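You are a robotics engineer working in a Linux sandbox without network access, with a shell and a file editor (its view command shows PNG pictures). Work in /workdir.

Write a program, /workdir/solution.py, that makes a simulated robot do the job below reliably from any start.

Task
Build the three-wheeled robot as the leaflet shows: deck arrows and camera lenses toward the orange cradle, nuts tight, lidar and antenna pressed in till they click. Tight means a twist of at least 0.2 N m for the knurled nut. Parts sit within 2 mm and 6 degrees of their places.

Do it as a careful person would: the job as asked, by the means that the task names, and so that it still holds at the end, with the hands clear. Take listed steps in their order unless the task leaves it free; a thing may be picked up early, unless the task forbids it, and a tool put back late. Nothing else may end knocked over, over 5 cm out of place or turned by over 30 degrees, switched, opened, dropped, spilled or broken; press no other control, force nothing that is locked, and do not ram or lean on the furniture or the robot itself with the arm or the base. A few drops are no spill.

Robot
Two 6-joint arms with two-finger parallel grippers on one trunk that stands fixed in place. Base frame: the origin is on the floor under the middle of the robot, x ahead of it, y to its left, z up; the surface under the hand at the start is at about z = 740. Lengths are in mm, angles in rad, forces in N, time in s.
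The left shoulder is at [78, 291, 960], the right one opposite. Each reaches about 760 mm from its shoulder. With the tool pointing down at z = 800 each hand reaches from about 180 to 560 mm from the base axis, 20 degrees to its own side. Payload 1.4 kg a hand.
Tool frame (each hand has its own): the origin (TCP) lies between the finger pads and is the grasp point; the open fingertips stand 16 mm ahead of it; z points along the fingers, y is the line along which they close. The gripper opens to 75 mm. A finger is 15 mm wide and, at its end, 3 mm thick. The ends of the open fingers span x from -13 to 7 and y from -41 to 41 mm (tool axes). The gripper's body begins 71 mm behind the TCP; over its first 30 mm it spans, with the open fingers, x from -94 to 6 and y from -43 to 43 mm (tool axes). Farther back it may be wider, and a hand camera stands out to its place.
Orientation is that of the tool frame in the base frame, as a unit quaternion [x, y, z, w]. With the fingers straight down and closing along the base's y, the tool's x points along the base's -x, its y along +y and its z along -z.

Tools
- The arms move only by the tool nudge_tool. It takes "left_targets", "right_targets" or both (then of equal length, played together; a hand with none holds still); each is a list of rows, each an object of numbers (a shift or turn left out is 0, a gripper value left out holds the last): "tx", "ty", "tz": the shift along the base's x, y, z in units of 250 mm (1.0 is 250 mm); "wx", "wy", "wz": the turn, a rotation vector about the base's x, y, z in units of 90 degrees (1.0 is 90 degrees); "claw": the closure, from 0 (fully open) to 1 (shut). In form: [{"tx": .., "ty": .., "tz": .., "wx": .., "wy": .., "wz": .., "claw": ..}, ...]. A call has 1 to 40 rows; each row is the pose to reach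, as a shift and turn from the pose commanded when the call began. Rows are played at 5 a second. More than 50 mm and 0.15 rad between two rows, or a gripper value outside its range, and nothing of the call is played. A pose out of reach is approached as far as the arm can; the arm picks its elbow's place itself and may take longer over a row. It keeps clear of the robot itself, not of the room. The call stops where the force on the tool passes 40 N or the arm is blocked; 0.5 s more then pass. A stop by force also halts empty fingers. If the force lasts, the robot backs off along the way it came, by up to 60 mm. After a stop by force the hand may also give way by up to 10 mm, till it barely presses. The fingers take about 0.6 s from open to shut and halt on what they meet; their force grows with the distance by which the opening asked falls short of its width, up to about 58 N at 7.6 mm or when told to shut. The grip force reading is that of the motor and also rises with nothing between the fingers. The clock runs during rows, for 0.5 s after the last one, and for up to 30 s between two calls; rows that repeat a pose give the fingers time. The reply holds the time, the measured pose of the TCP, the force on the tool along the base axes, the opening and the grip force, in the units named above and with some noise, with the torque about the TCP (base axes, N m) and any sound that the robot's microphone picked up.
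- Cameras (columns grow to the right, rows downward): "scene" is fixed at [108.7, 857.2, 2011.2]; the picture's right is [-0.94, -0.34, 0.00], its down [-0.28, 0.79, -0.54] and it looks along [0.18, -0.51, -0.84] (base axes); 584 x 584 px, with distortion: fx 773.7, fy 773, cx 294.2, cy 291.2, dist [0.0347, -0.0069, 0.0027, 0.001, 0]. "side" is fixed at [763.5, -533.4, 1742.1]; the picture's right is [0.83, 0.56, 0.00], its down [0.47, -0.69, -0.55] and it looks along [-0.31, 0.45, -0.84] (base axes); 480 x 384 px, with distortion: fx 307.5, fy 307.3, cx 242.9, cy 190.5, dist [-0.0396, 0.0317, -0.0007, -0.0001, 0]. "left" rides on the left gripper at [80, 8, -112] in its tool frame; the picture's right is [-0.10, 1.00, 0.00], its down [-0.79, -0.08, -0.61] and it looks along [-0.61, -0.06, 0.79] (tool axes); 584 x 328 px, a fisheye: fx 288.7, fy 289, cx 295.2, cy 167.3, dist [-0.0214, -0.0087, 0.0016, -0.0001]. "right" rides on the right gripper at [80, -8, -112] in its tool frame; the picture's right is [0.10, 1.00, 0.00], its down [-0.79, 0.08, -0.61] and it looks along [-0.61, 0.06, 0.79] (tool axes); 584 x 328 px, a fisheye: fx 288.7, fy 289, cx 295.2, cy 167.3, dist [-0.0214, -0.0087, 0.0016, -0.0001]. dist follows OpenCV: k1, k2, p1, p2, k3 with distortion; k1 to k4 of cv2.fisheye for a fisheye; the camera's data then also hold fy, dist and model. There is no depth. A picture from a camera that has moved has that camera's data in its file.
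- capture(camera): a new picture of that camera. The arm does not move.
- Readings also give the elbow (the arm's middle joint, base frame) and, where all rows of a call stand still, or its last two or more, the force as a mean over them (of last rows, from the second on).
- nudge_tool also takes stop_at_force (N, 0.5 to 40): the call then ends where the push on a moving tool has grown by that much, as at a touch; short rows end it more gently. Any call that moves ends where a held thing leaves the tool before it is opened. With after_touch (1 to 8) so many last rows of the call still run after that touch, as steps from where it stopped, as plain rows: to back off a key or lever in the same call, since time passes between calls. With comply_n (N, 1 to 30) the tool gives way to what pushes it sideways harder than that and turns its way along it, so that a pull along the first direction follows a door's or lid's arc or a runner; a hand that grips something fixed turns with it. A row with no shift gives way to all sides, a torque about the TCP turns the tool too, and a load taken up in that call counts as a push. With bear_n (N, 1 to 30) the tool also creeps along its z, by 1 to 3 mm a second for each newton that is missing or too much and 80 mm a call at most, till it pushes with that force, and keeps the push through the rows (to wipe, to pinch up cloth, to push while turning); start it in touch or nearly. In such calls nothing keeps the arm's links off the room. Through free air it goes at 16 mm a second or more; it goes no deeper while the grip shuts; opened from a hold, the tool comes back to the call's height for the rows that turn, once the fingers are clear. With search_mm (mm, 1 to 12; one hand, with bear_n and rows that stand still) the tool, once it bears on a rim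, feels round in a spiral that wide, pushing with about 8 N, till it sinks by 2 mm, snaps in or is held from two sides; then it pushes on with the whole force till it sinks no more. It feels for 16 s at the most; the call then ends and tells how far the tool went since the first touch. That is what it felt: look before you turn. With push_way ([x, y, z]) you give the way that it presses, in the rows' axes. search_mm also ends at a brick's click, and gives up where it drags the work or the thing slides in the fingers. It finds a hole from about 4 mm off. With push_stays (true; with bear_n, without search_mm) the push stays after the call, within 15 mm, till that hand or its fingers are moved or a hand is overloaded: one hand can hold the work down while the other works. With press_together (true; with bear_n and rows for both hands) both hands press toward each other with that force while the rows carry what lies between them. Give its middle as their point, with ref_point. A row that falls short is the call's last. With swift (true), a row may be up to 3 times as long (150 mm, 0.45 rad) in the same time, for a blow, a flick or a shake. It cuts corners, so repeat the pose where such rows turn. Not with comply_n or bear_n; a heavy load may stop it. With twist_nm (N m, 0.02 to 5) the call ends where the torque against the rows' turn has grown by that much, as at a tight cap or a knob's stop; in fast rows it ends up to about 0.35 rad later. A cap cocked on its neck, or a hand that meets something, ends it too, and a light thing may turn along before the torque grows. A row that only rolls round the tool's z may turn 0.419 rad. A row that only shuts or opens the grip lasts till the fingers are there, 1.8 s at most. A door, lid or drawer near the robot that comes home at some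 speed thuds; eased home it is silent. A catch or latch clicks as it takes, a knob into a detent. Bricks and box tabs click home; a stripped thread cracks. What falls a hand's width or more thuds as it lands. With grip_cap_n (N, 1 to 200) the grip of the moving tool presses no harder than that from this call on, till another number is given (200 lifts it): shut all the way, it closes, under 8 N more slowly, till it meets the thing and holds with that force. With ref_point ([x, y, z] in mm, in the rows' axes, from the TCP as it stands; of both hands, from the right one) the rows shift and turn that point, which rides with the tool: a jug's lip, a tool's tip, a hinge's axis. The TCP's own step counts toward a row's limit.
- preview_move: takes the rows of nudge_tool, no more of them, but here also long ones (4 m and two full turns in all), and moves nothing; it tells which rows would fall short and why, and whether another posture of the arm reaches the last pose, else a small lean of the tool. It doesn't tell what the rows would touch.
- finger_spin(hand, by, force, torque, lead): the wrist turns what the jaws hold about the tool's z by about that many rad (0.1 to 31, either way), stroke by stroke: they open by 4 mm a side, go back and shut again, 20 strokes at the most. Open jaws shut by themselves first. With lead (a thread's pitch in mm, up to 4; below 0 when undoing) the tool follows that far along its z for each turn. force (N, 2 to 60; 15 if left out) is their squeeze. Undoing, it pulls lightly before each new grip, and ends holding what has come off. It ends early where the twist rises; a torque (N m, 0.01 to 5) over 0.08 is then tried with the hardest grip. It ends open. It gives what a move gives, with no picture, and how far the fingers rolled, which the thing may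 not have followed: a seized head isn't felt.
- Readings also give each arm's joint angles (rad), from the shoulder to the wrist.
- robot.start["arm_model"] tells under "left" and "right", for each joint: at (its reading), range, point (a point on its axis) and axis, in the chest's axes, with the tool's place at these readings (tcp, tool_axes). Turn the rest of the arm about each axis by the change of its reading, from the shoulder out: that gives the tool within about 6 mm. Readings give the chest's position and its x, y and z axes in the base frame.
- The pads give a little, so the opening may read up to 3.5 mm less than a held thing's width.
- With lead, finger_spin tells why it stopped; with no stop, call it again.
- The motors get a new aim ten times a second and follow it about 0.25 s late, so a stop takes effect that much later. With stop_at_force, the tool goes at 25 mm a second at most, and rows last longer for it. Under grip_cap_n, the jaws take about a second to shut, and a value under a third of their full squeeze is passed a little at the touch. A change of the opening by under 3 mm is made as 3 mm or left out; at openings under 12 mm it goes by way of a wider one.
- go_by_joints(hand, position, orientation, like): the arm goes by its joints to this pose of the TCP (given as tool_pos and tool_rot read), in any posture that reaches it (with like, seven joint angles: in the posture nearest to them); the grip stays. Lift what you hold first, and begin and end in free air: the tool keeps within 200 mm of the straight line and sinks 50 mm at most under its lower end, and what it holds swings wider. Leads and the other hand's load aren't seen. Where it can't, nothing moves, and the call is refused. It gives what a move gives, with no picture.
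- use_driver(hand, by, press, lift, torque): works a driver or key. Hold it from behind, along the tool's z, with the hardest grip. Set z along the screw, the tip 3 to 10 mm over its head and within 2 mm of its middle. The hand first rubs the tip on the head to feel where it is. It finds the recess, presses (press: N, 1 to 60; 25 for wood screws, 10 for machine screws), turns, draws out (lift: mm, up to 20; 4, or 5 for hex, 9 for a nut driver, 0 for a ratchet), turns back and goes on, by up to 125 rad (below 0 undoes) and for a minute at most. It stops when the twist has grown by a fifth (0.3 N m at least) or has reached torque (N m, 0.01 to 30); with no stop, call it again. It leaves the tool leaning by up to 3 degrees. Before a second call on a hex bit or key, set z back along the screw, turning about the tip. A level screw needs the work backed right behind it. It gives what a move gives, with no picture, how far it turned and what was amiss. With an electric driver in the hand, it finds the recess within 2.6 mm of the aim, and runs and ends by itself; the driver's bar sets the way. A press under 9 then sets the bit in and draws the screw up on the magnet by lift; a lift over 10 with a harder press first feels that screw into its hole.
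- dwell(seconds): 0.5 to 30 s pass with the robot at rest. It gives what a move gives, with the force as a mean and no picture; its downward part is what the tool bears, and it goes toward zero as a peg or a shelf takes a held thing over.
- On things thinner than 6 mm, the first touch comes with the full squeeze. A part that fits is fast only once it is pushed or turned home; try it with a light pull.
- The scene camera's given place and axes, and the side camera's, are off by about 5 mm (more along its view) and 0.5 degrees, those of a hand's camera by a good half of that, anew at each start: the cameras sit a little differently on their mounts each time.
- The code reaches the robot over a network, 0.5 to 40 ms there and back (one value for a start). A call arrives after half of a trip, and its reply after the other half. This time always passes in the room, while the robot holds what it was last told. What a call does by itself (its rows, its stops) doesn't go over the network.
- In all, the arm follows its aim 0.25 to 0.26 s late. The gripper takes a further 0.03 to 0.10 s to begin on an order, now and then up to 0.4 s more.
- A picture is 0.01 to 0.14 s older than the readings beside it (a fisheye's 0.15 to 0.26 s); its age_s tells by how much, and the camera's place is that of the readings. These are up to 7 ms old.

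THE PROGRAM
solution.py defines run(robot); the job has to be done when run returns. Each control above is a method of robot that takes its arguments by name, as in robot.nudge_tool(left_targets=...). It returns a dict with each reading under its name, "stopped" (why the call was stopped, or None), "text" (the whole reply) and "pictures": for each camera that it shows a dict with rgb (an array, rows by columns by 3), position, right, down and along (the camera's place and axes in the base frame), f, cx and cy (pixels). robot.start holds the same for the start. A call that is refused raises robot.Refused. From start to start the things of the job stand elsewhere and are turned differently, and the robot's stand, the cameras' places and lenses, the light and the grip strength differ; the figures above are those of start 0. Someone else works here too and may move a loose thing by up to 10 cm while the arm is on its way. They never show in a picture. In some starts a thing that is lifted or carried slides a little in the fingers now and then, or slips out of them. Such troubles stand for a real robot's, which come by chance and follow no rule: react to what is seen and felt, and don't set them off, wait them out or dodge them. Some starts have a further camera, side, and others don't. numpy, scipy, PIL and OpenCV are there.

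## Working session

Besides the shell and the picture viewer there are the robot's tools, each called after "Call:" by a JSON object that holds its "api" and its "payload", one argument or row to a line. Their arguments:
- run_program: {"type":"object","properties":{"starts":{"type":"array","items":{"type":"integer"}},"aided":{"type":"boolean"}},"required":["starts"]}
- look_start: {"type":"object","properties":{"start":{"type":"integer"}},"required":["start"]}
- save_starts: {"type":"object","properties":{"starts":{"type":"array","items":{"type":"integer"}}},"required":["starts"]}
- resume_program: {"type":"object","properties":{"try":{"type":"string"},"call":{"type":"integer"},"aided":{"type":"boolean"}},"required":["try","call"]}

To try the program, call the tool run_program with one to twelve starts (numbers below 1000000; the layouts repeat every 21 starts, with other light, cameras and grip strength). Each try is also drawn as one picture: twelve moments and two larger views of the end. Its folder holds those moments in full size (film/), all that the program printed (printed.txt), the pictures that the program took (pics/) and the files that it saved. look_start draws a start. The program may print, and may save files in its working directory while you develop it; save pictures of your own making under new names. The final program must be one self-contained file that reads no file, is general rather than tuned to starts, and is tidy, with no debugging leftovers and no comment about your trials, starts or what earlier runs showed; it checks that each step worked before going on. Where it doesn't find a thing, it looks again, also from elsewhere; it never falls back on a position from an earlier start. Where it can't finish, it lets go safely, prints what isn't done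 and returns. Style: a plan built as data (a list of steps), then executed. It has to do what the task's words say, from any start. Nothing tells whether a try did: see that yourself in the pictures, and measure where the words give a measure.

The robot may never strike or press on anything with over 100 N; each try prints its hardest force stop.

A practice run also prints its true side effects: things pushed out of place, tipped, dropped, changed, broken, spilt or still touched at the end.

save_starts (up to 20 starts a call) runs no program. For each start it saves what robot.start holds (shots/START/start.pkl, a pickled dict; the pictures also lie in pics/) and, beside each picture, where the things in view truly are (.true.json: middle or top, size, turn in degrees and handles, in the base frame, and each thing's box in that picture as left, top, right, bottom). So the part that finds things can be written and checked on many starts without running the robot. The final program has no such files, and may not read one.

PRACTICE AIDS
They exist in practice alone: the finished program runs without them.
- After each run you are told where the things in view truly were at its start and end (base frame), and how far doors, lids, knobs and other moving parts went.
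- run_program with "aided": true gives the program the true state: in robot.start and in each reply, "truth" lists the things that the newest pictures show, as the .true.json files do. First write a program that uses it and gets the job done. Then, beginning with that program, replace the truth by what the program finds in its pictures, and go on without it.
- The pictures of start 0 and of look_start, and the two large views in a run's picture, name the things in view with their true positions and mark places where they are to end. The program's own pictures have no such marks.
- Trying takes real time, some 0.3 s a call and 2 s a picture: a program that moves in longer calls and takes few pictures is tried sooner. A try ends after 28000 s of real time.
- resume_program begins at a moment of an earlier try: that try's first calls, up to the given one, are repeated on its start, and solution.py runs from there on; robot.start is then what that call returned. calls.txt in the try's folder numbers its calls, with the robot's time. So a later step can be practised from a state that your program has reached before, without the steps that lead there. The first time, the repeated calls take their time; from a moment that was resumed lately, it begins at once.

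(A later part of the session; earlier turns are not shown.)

```bash
cd /workdir && cat src/i_grasps.py
```

```text
# ---------------------------------------------------------------- grasps and moves

HOVER, DETOUR, GRAZE = 45.0, 2.5, -2.0
NUT_WIDTH, NUT_FREE, NUT_LIFT = 26.2, 37.5, 5.3
ACROSS = turn("z", np.pi / 2)
PAD = np.array([(4.9, 13.3), (-3.6, 13.3), (-22, -8), (4.9, -8)])
LOW_BALLS = np.array([(82, 0, -115, 18), (5, 0, 14.5, 1.5), (-3, 0, 14.5, 1.5), (-85, 0, -66, 14), (-44, 0, -165, 35)])
PINCHES = turn("y", np.pi - radians(np.arange(42, 63, 2))) @ shift(4.6, 0, -14.3)
# Tool poses of a hand that lies on its side, from the point on which the back of its lower fingertip rests.
PAW_OPENING = 56.0
PAWS = np.array([turn("y", np.pi - lean) @ turn("z", side * np.pi / 2) @ shift(-1, side * (PAW_OPENING / 2 + 2.5), -15.5)
                 for lean in radians(np.arange(50, 81, 5)) for side in (-1, 1)])
# Tool poses from a nut's foot, with the pads centred on the knurl and the fingertips just above the deck.
TWIRLS = np.array([shift(-4.3, 0, 4.5 + 16 * np.cos(lean) + 6.6 * np.sin(lean)) @ turn("y", np.pi - lean)
                   for lean in radians(np.arange(0, 61, 7.5))])

# Pairs of faces that the pads can take: the frame between them, whose y is the line of closing, then their
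# distance and their half sizes along x and z. A cylinder is touched along a line, so one half size is 0.
HANDLES = {
    "drive": [(np.eye(4), 35.1, 13.5, 14.4),
              *((shift(30.8) @ turn("x", radians(roll)), 54, 9.5, 0) for roll in range(-45, 46, 9))],
    "short": [(np.eye(4), 14, 0, 15), (SIDES[0], 30, 5, 5)],
    "long": [(np.eye(4), 14, 0, 25), (SIDES[0], 50, 5, 5)],
    "lower": [(shift(-8.1, 0, 10) @ ACROSS, 42.4, 39, 6), (shift(52.1, 0, 7.5) @ ACROSS, 40.4, 31, 3.5),
              (shift(52.1, 0, 7.5), 62.4, 20, 3.5), *((shift(-8.1, y, 10), 2.3, 12, 6) for y in (-38.1, 38.1))],
    "upper": [*((shift(z=10.5) @ way, 37, 0, 6.5) for way in ROUND[:12]), (shift(57.9, 0, 7.5) @ ACROSS, 30.3, 36, 3.5)],
    "nut": [(shift(z=11.65), NUT_WIDTH, 0, 5.3)],
    "battery": [(shift(z=15) @ ACROSS, 35.3, 35.5, 15), (shift(z=15), 71, 17.6, 15)],
    "computer": [(shift(z=8.35) @ ACROSS, 33, 27.6, 8.35), (shift(z=8.35), 55.2, 16.5, 8.35)],
    "stereo": [(shift(z=14) @ ACROSS, 22.6, 14, 14), (shift(z=14), 64.6, 11.3, 14)],
    "lidar": [(shift(z=32.8), 46.2, 0, 10.5)],
    "antenna": [(shift(z=48), 8.3, 0, 20)],
}


class Grasps:
    """The tool poses, in a part's frame, at which the pads hold it firmly and nothing else of the hand touches it."""

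    def __init__(self, kind):
        shape, found, pad = SHAPES[kind], [], ConvexHull(PAD).equations
        leans = turn("y", np.pi + radians(np.arange(-135, 136, 7.5)))
        for frame, width, half_x, half_z in HANDLES[kind]:
            face = np.array([(x, 0, z) for x in np.arange(-half_x, half_x + 0.1, 1.5) for z in np.arange(-half_z, half_z + 0.1, 0.5)])
            heights = np.linspace(-half_z, half_z, 2 * int(half_z / 6) + 3) if half_z else [0]
            anchors = [(0, 0, z) for z in heights] + [(x, 0, half_z / 2) for x in (5 - half_x, half_x - 5) if half_x > 15]
            depths = shift(z=[-4.5, -8, -11.5] if half_x * half_z == 0 else [-7.5, -11])
            for depth, anchor in itertools.product(depths, pose(at=anchors)):
                tools = (anchor @ leans[:, None] @ HALF_TURNS @ depth).reshape(-1, 4, 4)
                points = carry(inverse(tools), face)[..., ::2]
                touch = (points @ pad[:, :2].T + pad[:, 2] < 0).all(-1)[..., None]
                count = touch.sum(1) + 1e-6
                middle = (points * touch).sum(1) / count
                extent = np.sqrt(((points - middle[:, None]) ** 2 * touch).sum((1, 2)) / count[:, 0])
                tools = frame @ tools
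                balls = placed(tools, hand_balls("left", width + 5))
                gap = (shape.distance(balls[..., :3].reshape(-1, 3)).reshape(len(tools), -1) - balls[..., 3]).min(1)
                lever = norm(tools[:, :3, 3] + 7 * tools[:, :3, 2] - shape.middle, axis=1)
                cost = ((3.5 / np.maximum(extent, 0.1)) ** 2 + (lever / 40) ** 2 + (max(width - 55, 0) / 9) ** 2
                        + 2 * (width < 6) + 2 * abs(frame[2, 1]) + 0.7 * (half_z == 0))
                found += [(tools[k], width, cost[k]) for k in np.flatnonzero((extent > 1.9) & (gap > 0.5))]
        tools, widths, costs = (np.array(column) for column in zip(*found))
        signs = ((KINDS[kind].turns[:, None] @ tools) * np.sqrt(np.arange(2, 18)).reshape(4, 4)).sum((2, 3)).min(0)
        unlike = np.unique(signs.round(5), return_index=True)[1]
        self.tools, self.widths, self.costs = tools[unlike], widths[unlike], costs[unlike]


@dataclass
class Move:
    """One pick and one put of a part: at its seat if final, else on the bench."""
    arm: Arm
    grasp: np.ndarray
    width: float
    target: np.ndarray
    final: bool
    cost: float


@dataclass
class Stroke:
    """A turn of the hand round a nut: its first pose from the nut's foot, the angle, and where on that it comes down.

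    On the way back the open fingers are lifted so as to pass over whatever stands beside the nut.
    """
    arm: Arm
    first: np.ndarray
    span: float
    entry: float
    lift: float


class Planner:
    """Chooses hand and grasp for taking a part to its seat, or to a spot on the bench from which that is easier."""

    def __init__(self, rig):
        self.rig, self.sight, self.grasps = rig, rig.sight, {kind: Grasps(kind) for kind in HANDLES}

    def costs(self, body, frames, grasps, widths, rise=HOVER, careful=True, stretch=8):
        """For each arm, part frame and grasp, how awkward it is to come down on the part from that far above."""
        tools = frames[:, None] @ grasps
        low = (tools[..., 2, :] @ np.c_[LOW_BALLS[:, :3], np.ones(len(LOW_BALLS))].T - LOW_BALLS[:, 3]).min(-1)
        index = np.nonzero((low > BENCH + GRAZE) & (tools[..., 2, 2] < 0.05) & (abs(tools[..., 2, 1]) < 0.7))
        costs = np.full((2, *tools.shape[:2]), np.inf)
        for arm, cost in zip(self.rig.arms.values(), costs):
            ends = arm.joints_for(shift(z=[0, rise])[:, None] @ tools[index])
            cost[index] = arm.strain(ends).mean(0) + 0.8 * (1 + tools[index][:, 2, 2]) + 2 * tools[index][:, 2, 1] ** 2
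            elbow = np.nan_to_num(ends[..., 2]).min(0)
            cost[index] += stretch * (np.maximum(1.05 - elbow, 0) ** 2 + np.maximum(1.4 - elbow, 0) ** 2 / 25)
            if careful:
                space, gaps = Space(arm, skip=[body]), np.where(np.isfinite(cost), FAR, GRAZE)
                for height, width in itertools.product(rise * np.linspace(0, 1, 3 + int(rise / 40)) ** 1.5, set(widths)):
                    open_ = np.argwhere((gaps > GRAZE) & (widths == width))
                    for first in range(0, len(open_), 250):
                        chunk = tuple(open_[first:first + 250].T)
                        found = space.clearance(arm.joints_for(backed(tools[chunk], height)), min(width + 7, OPEN), loaded=False)
                        gaps[chunk] = np.minimum(gaps[chunk], np.nan_to_num(found, nan=GRAZE))
                cost += np.where(gaps > GRAZE, np.maximum(6 - gaps, 0) ** 2 / 14 + 8 * np.maximum(1 - gaps, 0), np.inf)
        return costs

    def stances(self, body):
        """The ways to put the part on the bench: upright, and also on its nearest side if it is not upright now."""
        known, frame = KINDS[body.kind], self.sight.where(body)
        stances = ROUND[:max(len(ROUND) // len(known.turns), 1)] @ known.stances[0]
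        if body.kind not in DECKS and (frame @ known.turns)[:, 2, 2].max() < 0.7:
            side = max(SIDES, key=lambda side: side[2, :3] @ frame[2, :3] - np.ptp(body.shape.corners @ side[2, :3]) / 100)
            stances = np.concatenate([stances, ROUND[::3] @ side])
        stances = stances @ shift(*-body.shape.middle)
        return shift(z=-carry(stances, body.shape.corners)[..., 2].min(1)) @ stances

    def spots(self, body):
        """Part frames at free places, indexed by place and stance, then by turns that don't matter; and their costs."""
        sight, shape, turns, stances = self.sight, body.shape, KINDS[body.kind].turns, self.stances(body)
        places = np.mgrid[215:620:13, -600:600:13, BENCH:BENCH + 1].reshape(3, -1).T + np.r_[sight.random.uniform(0, 13, 2), 0]
        if body.kind in DECKS:
            places[:80] = carry(sight.station, DECK_RACKS.repeat(40, 0) + sight.random.uniform(-1, 1, (80, 3)) * (28, 24, 0))
        reach = norm(carry(stances, shape.edge_points)[..., :2], axis=2).max()
        disc = np.mgrid[-96:97:12, -96:97:12, 9:10].reshape(3, -1).T
        disc = np.vstack([disc[norm(disc[:, :2], axis=1) < reach], *carry(ROUND, [(reach, 0, 9), (reach, 0, 60)])])
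        balls = placed(pose(at=places), np.c_[disc, np.zeros(len(disc))])
        room = Space(self.rig.arms["left"], skip=[body]).gaps(balls, floor=1).min(1)
        room[:80] *= 2 if body.kind in DECKS else 1
        room[~sight.on_bench(places, reach + 25)] = 0
        far = np.array([norm((places - arm_base(hand))[:, :2], axis=1) for hand in HANDS])
        chosen, free = [], room > 6.5
        for distance in [far.max(0), *far] * 6:
            if free.any():
                chosen.append(np.where(free, abs(distance - 400) / 10 - np.minimum(room, 25), np.inf).argmin())
                free &= norm(places - places[chosen[-1]], axis=1) > 30 + 3 * len(chosen)
        frames = pose(at=places[chosen])[:, None, None] @ stances[:, None] @ turns
        return frames.reshape(-1, len(turns), 4, 4), np.repeat(np.maximum(25 - room[chosen], 0) / 15, len(stances))

    def plan(self, body, seats, seat_costs, rise, whim):
        """The first move of the cheapest way to any of these seat frames; None if there is no way from where it is.

        The costs of the picks are blurred by the whim, so that a further try is not the same as the last.
        """
        grasps, turns = self.grasps[body.kind], KINDS[body.kind].turns
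        picks = self.costs(body, self.sight.where(body) @ turns, grasps.tools, grasps.widths)
        picks += whim * self.sight.random.random(picks.shape) + whim * self.sight.random.random((2, 1, 1))
        puts = self.costs(body, seats, grasps.tools, grasps.widths, rise, stretch=50) + seat_costs[..., None]
        ranks = [(costs.min((0, 1)) + grasps.costs) for costs in (picks, puts)]
        if not np.isfinite(ranks[0]).any():
            return None
        chosen = np.unique([np.argsort(rank)[:150] for rank in (*ranks, (picks.min(1) + puts.min(1)).min(0) + grasps.costs)])
        picks, puts, effort = picks[..., chosen], puts[..., chosen], grasps.costs[chosen]
        tools, widths = grasps.tools[chosen], grasps.widths[chosen]
        taken, seated = picks.min(1) + effort, puts.min(1)
        onward = seated
        if (taken + seated).min() >= ranks[0].min() + ranks[1].min() + DETOUR:
            spots, spot_costs = self.spots(body)
            rests, checked = np.zeros((2, len(spots), len(chosen))), {}
            for spot, frames in enumerate(spots):
                rests[:, spot] = self.costs(body, frames, tools, widths, careful=False).min(1)
            while len(spots):
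                onward = seated
                for _ in range(2):
                    values = (rests + (onward + effort)[:, None]).min((0, 2)) + spot_costs + DETOUR
                    detours = rests + values[:, None]
                    onward = np.minimum(seated, detours.min(1))
                side, grasp = np.unravel_index((taken + onward).argmin(), taken.shape)
                spot = detours[side, :, grasp].argmin()
                if spot in checked or seated[side, grasp] <= onward[side, grasp]:
                    break
                checked[spot] = self.costs(body, spots[spot], tools, widths)
                rests[:, spot] = checked[spot].min(1)
        total = taken + onward
        note("plan", body.kind, "direct", (taken + seated).min(), "best", total.min(), "pick", ranks[0].min(), "seat", ranks[1].min())  #dbg
        if not np.isfinite(total).any():
            return None
        side, grasp = np.unravel_index(total.argmin(), total.shape)
        final = seated[side, grasp] <= onward[side, grasp]
        target = seats[puts[side, :, grasp].argmin()] if final else spots[spot, checked[spot][side, :, grasp].argmin()]
        spun = turns[picks[side, :, grasp].argmin()]
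        return Move(self.rig.arms[HANDS[side]], spun @ tools[grasp], widths[grasp], target @ inverse(spun), final, total.min())

    def stroke(self, body, seat, whim):
        """A long and easy clockwise turn of the nut, in which no joint with play turns back; the whim makes it another one."""
        frames, arms = pose(at=seat[:3, 3]) @ np.tile(ROUND[::-1], (2, 1, 1)), list(self.rig.arms.values())
        starts, turns, returns, entries = (
            self.costs(body, shift(z=lift) @ frames, TWIRLS, np.full(len(TWIRLS), width), rise, stretch=stretch)
            for lift, width, rise, stretch in ((0, NUT_FREE - 1, 8, 0), (0, NUT_WIDTH - 5, 8, 100),
                                               (NUT_LIFT, NUT_FREE - 6, 8, 100), (NUT_LIFT, NUT_FREE - 6, HOVER + 8, 8)))
        rolls = np.array([arm.joints_for(frames[:, None] @ TWIRLS)[..., 5] for arm in arms])
        costs = np.where(abs(rolls) < 1.27, (turns + returns) / 2, np.inf) + 30 * (TWIRLS[:, 2, 2] > -0.68)
        costs += whim * self.sight.random.random((2, 1, len(TWIRLS)))
        best = np.inf, None
        for count in range(2, 11 - 2 * whim):
            start, whole, downs = (sliding_window_view(part, count + 1, 1) for part in (np.minimum(starts, 30), costs, entries))
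            downs = downs + abs(np.arange(count + 1) - count / 2) / 2
            effort = (start[..., :3].mean(-1) + whole.mean(-1) + downs.min(-1) / 4 + 7) / count
            choice = np.unravel_index(effort.argmin(), effort.shape)
            if effort[choice] < best[0]:
                best = effort[choice], (*choice, count * radians(15), downs[choice].argmin() * radians(15))
        if not best[1]:
            raise Trouble(f"no hand can turn the {body.name}")
        side, start, lean, span, entry = best[1]
        arm, first = arms[side], ROUND[-1 - start % len(ROUND)] @ TWIRLS[lean]
        postures = arm.joints_for(pose(at=seat[:3, 3]) @ turn("z", np.linspace(0, -span, 30)) @ first)
        gap = min(Space(arm, skip=[body]).clearance(postures, NUT_FREE + more, loaded=False).min() for more in (0, 4, 8))
        note("stroke cost", best[0], "start", starts[side, start:start + 3, lean], "whole", costs[side, start:start + int(span / 0.26) + 1, lean], gap)  #dbg
        return Stroke(arm, first, span, entry, NUT_LIFT * (gap < 2.5))

    def haul(self, body, whim):
        """The arm, a pinch that bites past the part's nearer flank however askew, its width, and a free way to drag it nearer."""
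        frame, tools, sizes = self.sight.where(body), [], []
        points, middle = carry(frame, body.shape.edge_points), carry(frame, body.shape.middle)
        heights = BENCH + np.maximum(np.array([0.6, 0.75, 0.9]) * np.ptp(points[:, 2]), 13)
        for heading, bite, height in itertools.product(turn("z", radians(np.arange(-90, 91, 6))), (5, 7, 9, 12, 16), heights):
            along, across = (points @ heading[:3, :2]).T
            tip = along[abs(across - (across.max() + across.min()) / 2) > np.ptp(across) / 2 - 0.7].min() + bite
            low, high = np.percentile(across[along < tip + 4], (0, 100))
            if high - low < OPEN - 7:
                tools += list(heading @ shift(tip, (low + high) / 2, height) @ PINCHES)
                sizes += [(4 * np.ceil((high - low) / 4), bite)] * len(PINCHES)
        tools, (widths, bites) = np.reshape(tools, (-1, 4, 4)), np.reshape(sizes, (-1, 2)).T
        costs = self.costs(body, UPRIGHT, tools, widths, stretch=2)[:, 0] + 120 / bites + (np.maximum(widths - 52, 0) / 7) ** 2
        if not np.isfinite(costs).any():
            return None
        side, best = np.unravel_index((costs + whim * self.sight.random.random(costs.shape)).argmin(), costs.shape)
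        arm = self.rig.arms[HANDS[side]]
        ways, costs = self.ways(arm, body)
        stages = pose(at=ways[:, None] * np.linspace(0.25, 1, 4)[:, None]).reshape(-1, 4, 4)
        efforts = self.costs(body, stages, tools[[best]], widths[[best]], 10, stretch=0)[side].reshape(len(ways), -1)
        note("haul", arm.hand, "bite", bites[best], "width", widths[best], "lean", np.degrees(np.arccos(-tools[best][2, 2])), np.degrees(arm.joints_for(tools[best])))  #dbg
        return arm, inverse(frame) @ tools[best], widths[best], ways[(costs + np.minimum(efforts, 100).mean(1)).argmin()]

    def ways(self, arm, body):
        """Ways over the bench that bring the part nearer to the arm, and their costs."""
        frame = self.sight.where(body)
        points, middle = carry(frame, body.shape.edge_points), carry(frame, body.shape.middle)
        out, ball = arm.outward(middle), np.r_[middle, norm((points - middle)[:, :2], axis=1).max()]
        ways = carry(turn("z", radians(np.arange(-75, 76, 15))), np.outer((-35, -55, -80), out)).reshape(-1, 3)
        stages = pose(at=ways[:, None] * np.linspace(0.25, 1, 4)[:, None])
        room = Space(arm, skip=[body]).gaps(placed(stages, ball[None]), floor=1)
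        return ways, np.maximum(8 - room, 0).max((1, 2)) + ways @ out / 4

    def paw(self, body, whim):
        """The arm, a tool pose at which one finger rests on the part's top, and a free way to draw it nearer."""
        frame, choices = self.sight.where(body), []
        middle, top = carry(frame, body.shape.middle), carry(frame, body.shape.corners)[:, 2].max()
        for arm in self.rig.arms.values():
            out, (ways, costs), space = arm.outward(middle), self.ways(arm, body), Space(arm, skip=[body])
            spots = [spot for spot in np.r_[middle[:2], top] - np.outer((0, 5, 10, 15), out)
                     if body.shape.distance(carry(inverse(frame), [spot - 3 * UP - 7 * out])) < 0.5] or [np.r_[middle[:2], top]]
            for spot, heading in itertools.product(spots, turn("z", np.arctan2(out[1], out[0]) + radians([-12, 0, 12]))):
                tools = pose(at=spot) @ heading @ PAWS
                for tool in tools[np.isfinite(arm.strain(arm.joints_for(tools)))]:
                    postures = arm.joints_for(pose(at=[[HOVER * UP, 0 * UP, way / 2, way] for way in ways]) @ tool)
                    gaps = np.nan_to_num(space.clearance(postures.reshape(-1, 6), PAW_OPENING), nan=GRAZE).reshape(len(ways), -1).min(1)
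                    total = costs + arm.strain(postures).max(1) + np.where(gaps > 0, np.maximum(14 - gaps, 0) ** 2 / 8, np.inf)
                    total += norm((spot - middle)[:2]) / 10 + whim * self.sight.random.random()
                    choices.append((total.min(), arm, inverse(frame) @ tool, ways[total.argmin()]))
        cost, *choice = min(choices, key=lambda choice: choice[0], default=[np.inf])
        note("paw", cost, len(choices), choice and (choice[0].hand, np.degrees(choice[0].joints_for(frame @ choice[1])), choice[2]))  #dbg
        return choice if np.isfinite(cost) else None

    def spot_for(self, arm):
        """Where the arm can set down what it holds."""
        body = arm.load
        spots, spot_costs = self.spots(body)
        frames, grasp = spots.reshape(-1, 4, 4), inverse(self.sight.belief.values[body])
        for careful in (True, False):
            costs = self.costs(body, frames, grasp[None], np.array([arm.opening]), careful=careful)[HANDS.index(arm.hand), :, 0]
            if np.isfinite(costs).any():
                return frames[(costs + spot_costs.repeat(spots.shape[1])).argmin()]
        raise Trouble(f"there is no place to set the {body.name} down")
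```

```bash
cd /workdir && cat src/h_eyes.py
```

```text
# ---------------------------------------------------------------- looking

KIT = {"lower": 1, "upper": 1, "battery": 1, "computer": 1, "drive": 3, "long": 3, "nut": 3,
       "lidar": 1, "stereo": 1, "antenna": 1, "short": 3}
DECKS, SPACERS = ("lower", "upper"), ("short", "long")
SWEEP = [(-120, 170), (-130, 440), (70, 470), (230, 420), (190, 150)]


class Eyes:
    """Takes the cameras where they are needed, and keeps the list of bodies true to what they show."""

    def __init__(self, rig):
        self.rig, self.sight, self.album, self.chassis, self.faced, self.hints = rig, rig.sight, [], None, [], {}

    def parts(self, kind):
        return [body for body in self.sight.bodies if body.kind == kind]

    def missing(self):
        return [kind for kind, count in KIT.items() for _ in range(count - len(self.parts(kind)))]

    def keep(self, count):
        """Drops all but the last pictures."""
        while len(self.album) > count:
            self.sight.forget(self.album.pop(0))

    def shoot(self, camera):
        """A new picture, by which the camera's place is corrected from what is built so far.

        If that fits badly, arm and work may stand further from their places than was thought.
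        """
        sight, picture = self.sight, self.rig.capture(camera)
        self.album.append(picture)
        self.keep(30)
        built = [body for body in sight.bodies if body is self.chassis or body.seated and body.kind in DECKS]
        prior, trials, areas = sight.belief, [], np.array([sight.presence(picture, body)[1] for body in built])
        for doubt in (0, 0.3, 0.8) if camera in HANDS and areas.sum() > 2500 else (0,):
            sight.belief = prior.copy()
            if doubt:
                sight.doubt(camera, doubt ** 2)
                self.jostle(4 * doubt, 4 * doubt)
            shares = [max(sight.fit(picture, body) or 0, 0.44) for body in built]
            trials.append((shares @ areas / (areas.sum() + 1) - 0.1 * doubt ** 0.25, sight.belief))
            if doubt: note("  doubt", camera, doubt, shares, areas, [trial[0] for trial in trials])  #dbg
            if trials[-1][0] > 0.53:
                break
        sight.belief = max(trials, key=lambda trial: trial[0])[1]
        return picture

    def jostle(self, distance, degrees):
        """Allows for what is built having shifted and turned in the jig, in which it has some play."""
        built = [self.chassis, *(body for body in self.sight.bodies if body.seated)]
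        self.sight.nudge(built, np.zeros(3), spread(distance, distance, 0.02, 0.02, 0.02, degrees))

    def look(self, arm, target, near, far, slope, space=None, **wishes):
        travel(arm, (space or Space(arm)).viewpoint(np.array(target, float), near, far, slope, **wishes))
        return self.shoot(arm.hand)

    def nearest_arm(self, point):
        return min(self.rig.arms.values(), key=lambda arm: norm(arm_base(arm.hand) - point) + 1000 * bool(arm.load))

    def spot_chassis(self, pictures):
        """Takes the best of several tries at fitting the chassis to these two pictures, if it fits both."""
        sight, found, trials = self.sight, [], []
        spots = shift(*np.mgrid[250:700:10, -300:300:10].reshape(2, -1), BENCH) @ STATION
        for order in (pictures, pictures[::-1]):
            search = Search(sight, order[:1])
            likeliest = spots[np.argsort(-search.merit("station", spots, 400)[0])[:300]]
            found += [(frame, order) for frame in search.distinct("station", likeliest, 80, 1, 2)]
        prior, chassis = sight.belief.copy(), sight.add("station", sight.station, np.eye(6))
        for frame, order in 2 * found:
            sight.belief = prior.copy()
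            sight.belief.put(chassis, frame, spread(35, 35, 0.01, 0.01, 0.01, 8))
            shares = [sight.fit(picture, chassis) or 0 for picture in order]
            trials.append((sum(shares) * all(shares), sight.belief))
        share, sight.belief = max([(0, prior), *trials], key=lambda trial: trial[0])
        if share:
            self.chassis = chassis
        else:
            sight.forget(chassis)

    def calibrate(self):
        """Finds the chassis, and learns from it how the arms and cameras truly stand."""
        sight = self.sight
        for heading in (1.05, 1.25, 0.85, 1.1):
            pictures = []
            for arm in self.rig.arms.values():
                travel(arm, PARKED[arm.hand] + (SIDE[arm.hand] * heading, 0, 0, 0, 0, 0))
                pictures.append(self.shoot(arm.hand))
            for picture in pictures:
                for finger in sight.fingers[picture.camera][:2]:
                    sight.fit(picture, finger)
            self.spot_chassis(pictures)
            if self.chassis:
                break
        else:
            raise Trouble("the chassis is not to be seen")
        sight.station = sight.where(self.chassis) @ STATION
        for arm in self.rig.arms.values():
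            for roll, slope in ((-70, 60), (0, 75), (70, 45)):
                picture = self.look(arm, carry(sight.where(self.chassis), (0, 0, 40)), 270, 340, slope, roll=radians(roll))
                for finger in sight.fingers[arm.hand][:2]:
                    sight.fit(picture, finger)
        sight.station = sight.where(self.chassis) @ STATION
        self.chassis.kind, self.chassis.shape = "chassis", SHAPES["chassis"]
        for kind, frame in (("jig", sight.where(self.chassis)), ("racks", sight.station)):
            sight.tie(sight.add(kind, frame, np.eye(6)), self.chassis, frame, spread(0.3, 0.3, 0.1, 0.01, 0.01, 0.05))
        Search(sight, self.album).find("leaflet")

    def sweep(self):
        """Pictures of the whole bench."""
        for arm in self.rig.arms.values():
            for x, y in SWEEP:
                target = carry(self.sight.station, (x, -SIDE[arm.hand] * y, 0)) + self.sight.random.normal(size=3) * (20, 20, 0)
                with suppress(Trouble):
                    self.look(arm, target, 300, 460, 60)
            travel(arm, PARKED[arm.hand])
        for camera in self.rig.fixed_cameras:
            self.shoot(camera)

    def search(self):
        """Looks in the pictures at hand for whatever is not known; tells whether all is known then."""
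        search = Search(self.sight, self.album, self.hints)
        for kind in ["leaflet"] * (not self.parts("leaflet")) + self.missing():
            body = search.find(kind)
            note("found", kind, body and self.sight.where(body)[:3, 3])  #dbg
        return not self.missing()

    def survey(self):
        for _ in range(2):
            self.sweep()
            if self.search():
                break
        self.rig.floor = BENCH
        self.keep(0)

    def check(self, picture, *wanted):
        """Fits the loose parts that are near in the picture, and looks for those that are gone; tells whether none was."""
        sight, gone = self.sight, []
        for body in sorted(sight.bodies, key=lambda body: -body.shape.radius):
            if body.kind in KIT and not body.seated and not body.hand:
                gain, area = sight.presence(picture, body)
                if body in wanted or area > 300:
                    if gain < -0.8 or sight.fit(picture, body, 0.4) == 0 and (gain < 0.3 or body in wanted):
                        gone.append(body)
            elif body in wanted:
                sight.fit(picture, body, 0.4)
        if gone:
            self.relocate(gone)
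        return not gone

    def relocate(self, bodies):
        """Looks for these parts anew: first round where they were, then all over the bench."""
        places = [self.sight.where(body)[:3, 3] for body in bodies]
        note("relocate", [body.kind for body in bodies], places)  #dbg
        for body in bodies:
            self.sight.forget(body)
        self.keep(1)
        self.rig.floor = BENCH + 60
        for place in places[:3]:
            ways = []
            for slope in (70, 45):
                picture = self.look(self.nearest_arm(place), (*place[:2], BENCH + 20), 300, 420, slope, unlike=ways)
                ways.append(self.sight.where(picture)[:3, 2])
        if self.search():
            self.rig.floor = BENCH
        else:
            self.survey()

    def face(self, body):
        """Tells the stereo camera's front from its back by the lighter strip under its lenses."""
        sight, evidence, ways = self.sight, 0, []
        patches = np.array([[(11.45, y, z) for y in np.linspace(-half, half, 9) for z in heights]
                            for half, heights in ((25, (3.5, 5.5, 7.5)), (12, (15, 18, 21)))])
        for _ in range(4):
            frame = sight.where(body)
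            picture = self.look(self.nearest_arm(frame[:3, 3]), carry(frame, body.shape.middle), 200, 340, 40,
                                unlike=[frame[:3, 1]] * 3 + ways)
            if not self.check(picture, body):
                return
            camera = inverse(sight.where(body)) @ sight.where(picture)
            side = np.sign(camera[0, 3])
            points = carry(inverse(camera), patches * (side, 1, 1))
            pixels, depth = picture.pixels(points), norm(points, axis=2)
            seen = picture.shows(pixels) & (sight.cast(picture, unit(points).reshape(-1, 3))[0].reshape(depth.shape) > depth - 2)
            if seen.mean(1).min() > 0.4:
                strip, panel = (np.median(row[mask]) for row, mask in zip(sample(picture.tones, pixels)[..., 0], seen))
                evidence += side * np.clip(np.log(strip / panel) / 0.2 - 1, -1, 1) * abs(unit(camera[:3, 3])[0])
                note("face", side, np.log(strip / panel), evidence, camera[:3, 3])  #dbg
            if abs(evidence) > 0.45:
                break
            ways = [sight.where(picture)[:3, 2]]
        if evidence < 0:
            sight.belief.values[body] = sight.belief.values[body] @ HALF_TURNS[1]
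        self.faced.append(body)
```

```bash
cd /workdir && cat dev/dv.py; (time timeout 560 python tmp/st1.py) 2>&1 | tail -20; ls tmp/*.py | head -80
```

```text
import os; os.environ["OPENBLAS_NUM_THREADS"]="1"
import sys,pickle,glob,json,time,os
sys.path.insert(0,'/workdir/dev')
for f in sorted(glob.glob('/workdir/src/*.py'))+['/workdir/dev/tail.py']: exec(compile(open(f).read(),f,'exec'))
from base import runlog,pics,load,things,save
ECHO=True; SAVE=False
def rundir(run):
    a=str(run).split('_'); return glob.glob(f'/workdir/runs/{int(a[0]):03d}_'+('start'+a[1] if len(a)>1 else '*'))[0]
def tape(run):
    L=pickle.load(open(rundir(run)+'/tape.pkl','rb'))
    for e in L:
        for p in e[2].get('pictures',{}).values(): p['rgb']=cv2.imdecode(np.frombuffer(p['rgb'],np.uint8),1)
    return L
def state(run,n): return thaw(open(f'{rundir(run)}/state_{n}.bin','rb').read())
class Replay:
    """feeds the recorded replies in order, whatever is asked"""
    class Refused(Exception): pass
    class End(BaseException): pass
    def __init__(s,L,i=0,stop=None): s.L=L; s.i=i; s.start=L[i][2]; s.stop=stop or len(L)-1
    def __getattr__(s,name):
        def call(**kw):
            if s.i>=s.stop: raise Replay.End()
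            s.i+=1; e=s.L[s.i]
            assert e[0]==name and set(e[1])>={k for k in kw if 'targets' in k} and e[1].get('camera')==kw.get('camera'),(s.i,e[0],list(e[1]),name,list(kw))
            return e[2]
        return call
def rd(S,r):
    for h in HANDS:
        q=np.array(r[h+'_joint angles']); s=SIDE[h]; q=np.array([s*q[0],q[1],q[3],q[4],s*(q[5]-np.pi/2),s*q[6]])
        S.read(h,q,r[h+'_gripper_width'])
def draw(S,pic,bodies,sc=2,label=''):
    im=cv2.resize((255*(pic.rgb/255.)**.75).astype(np.uint8),None,fx=sc,fy=sc,interpolation=cv2.INTER_CUBIC)
    for b in bodies:
        e=S.edges(pic,b,1500)
        if e is None: continue
        for p,t in zip(e.pixels,e.trust):
            x,y=np.round((p+.5)*sc-.5).astype(int); im[y:y+1+(sc>2),x:x+1+(sc>2)]=(0,255,0) if t>.9 else (255,0,255)
    cv2.putText(im,str(label),(4,14),0,.5,(255,255,0),1); return im
def sheet(ims,cols,path='/workdir/tmp/a.png'):
    H=max(i.shape[0] for i in ims);W=max(i.shape[1] for i in ims); m=np.zeros(((len(ims)+cols-1)//cols*H,cols*W,3),np.uint8)
    for k,i in enumerate(ims): m[k//cols*H:k//cols*H+i.shape[0],k%cols*W:k%cols*W+i.shape[1]]=i
    save(path,m)
def truthpose(t):
    n=t['name']; c=np.array(t['centre']); Y=turn('z',radians(t['yaw'])); P=pose(at=c)@Y
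    if n=='drive unit': return 'drive',P@turn('y',-radians(min(t['tilt'],11.5)))@shift(6)
    if 'spacer' in n: return n.split()[0],P@turn('x',radians(t['tilt']))
    if 'deck' in n: return n.split()[0],P@turn('z',-np.pi/2)@shift(z=-t['size'][2]/2)
    k={'robot battery':'battery','robot computer':'computer','stereo camera':'stereo','knurled nut':'nut'}[n]
    return k,P@turn('z',-np.pi/2)@shift(z=-t['size'][2]/2)
CENTRES={0:(425,-20),4:(475,-70),6:(475,30)}
def centre(lay):
    if lay%21 in CENTRES: return CENTRES[lay%21]
    c=[t['centre'] for t in things(lay%21) if t['name']=='upper deck'][0]; return c[0]-45,c[1]+235

def views(run):
    """yields (index, camera, picture data, last readings) and every reading in between via cb"""
    L=tape(run); return L
class Feed:
    """walks a tape: readings go into the rig, pictures are returned"""
    class Refused(Exception): pass
    def __init__(s,run,rig=None,i=0):
        s.L=tape(run); s.i=i; s.start=s.L[0][2]; s.rig=rig or Rig(s); s.S=s.rig.sight
    def next(s):
        while s.i+1<len(s.L):
            s.i+=1; n,kw,r,_=s.L[s.i]
            if n=='capture': return s.S.take(kw['camera'],r['pictures'][kw['camera']])
            if 'refused' not in r: s.rig.take_in(r)
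def last_state(run):
    return state(run,max(int(f.split('_')[-1][:-4]) for f in glob.glob(rundir(run)+'/state_*.bin')))
def start_of(run): return int(rundir(run).split('start')[-1])

real	9m20.105s
user	2m33.060s
sys	2m29.894s
tmp/an1.py
tmp/an2.py
tmp/ba.py
tmp/ba2.py
tmp/c1.py
tmp/c10.py
tmp/c11.py
tmp/c12.py
tmp/c13.py
tmp/c14.py
tmp/c15.py
tmp/c16.py
tmp/c17.py
tmp/c18.py
tmp/c19.py
tmp/c2.py
tmp/c3.py
tmp/c4.py
tmp/c5.py
tmp/c6.py
tmp/c7.py
tmp/c8.py
tmp/c9.py
tmp/col.py
tmp/col2.py
tmp/col3.py
tmp/col4.py
tmp/col5.py
tmp/crop.py
tmp/d1.py
tmp/d2.py
tmp/d3.py
tmp/d4.py
tmp/d5.py
tmp/d6.py
tmp/d7.py
tmp/e1.py
tmp/e2.py
tmp/e3.py
tmp/e4.py
tmp/e5.py
tmp/e6.py
tmp/ed.py
tmp/f1.py
tmp/fr.py
tmp/fr2.py
tmp/fr3.py
tmp/fr4.py
tmp/g.py
tmp/guard.py
tmp/h1.py
tmp/h2.py
tmp/j.py
tmp/j2.py
tmp/j3.py
tmp/jm.py
tmp/jm2.py
tmp/jm3.py
tmp/k.py
tmp/k1.py
tmp/k2.py
tmp/k3.py
tmp/k4.py
tmp/k5.py
tmp/k6.py
tmp/k7.py
tmp/lags.py
tmp/lf.py
tmp/lf2.py
tmp/m1.py
tmp/m2.py
tmp/map.py
tmp/med.py
tmp/med2.py
tmp/med3.py
tmp/mm.py
tmp/mont.py
tmp/n1.py
tmp/n2.py
tmp/n3.py
```

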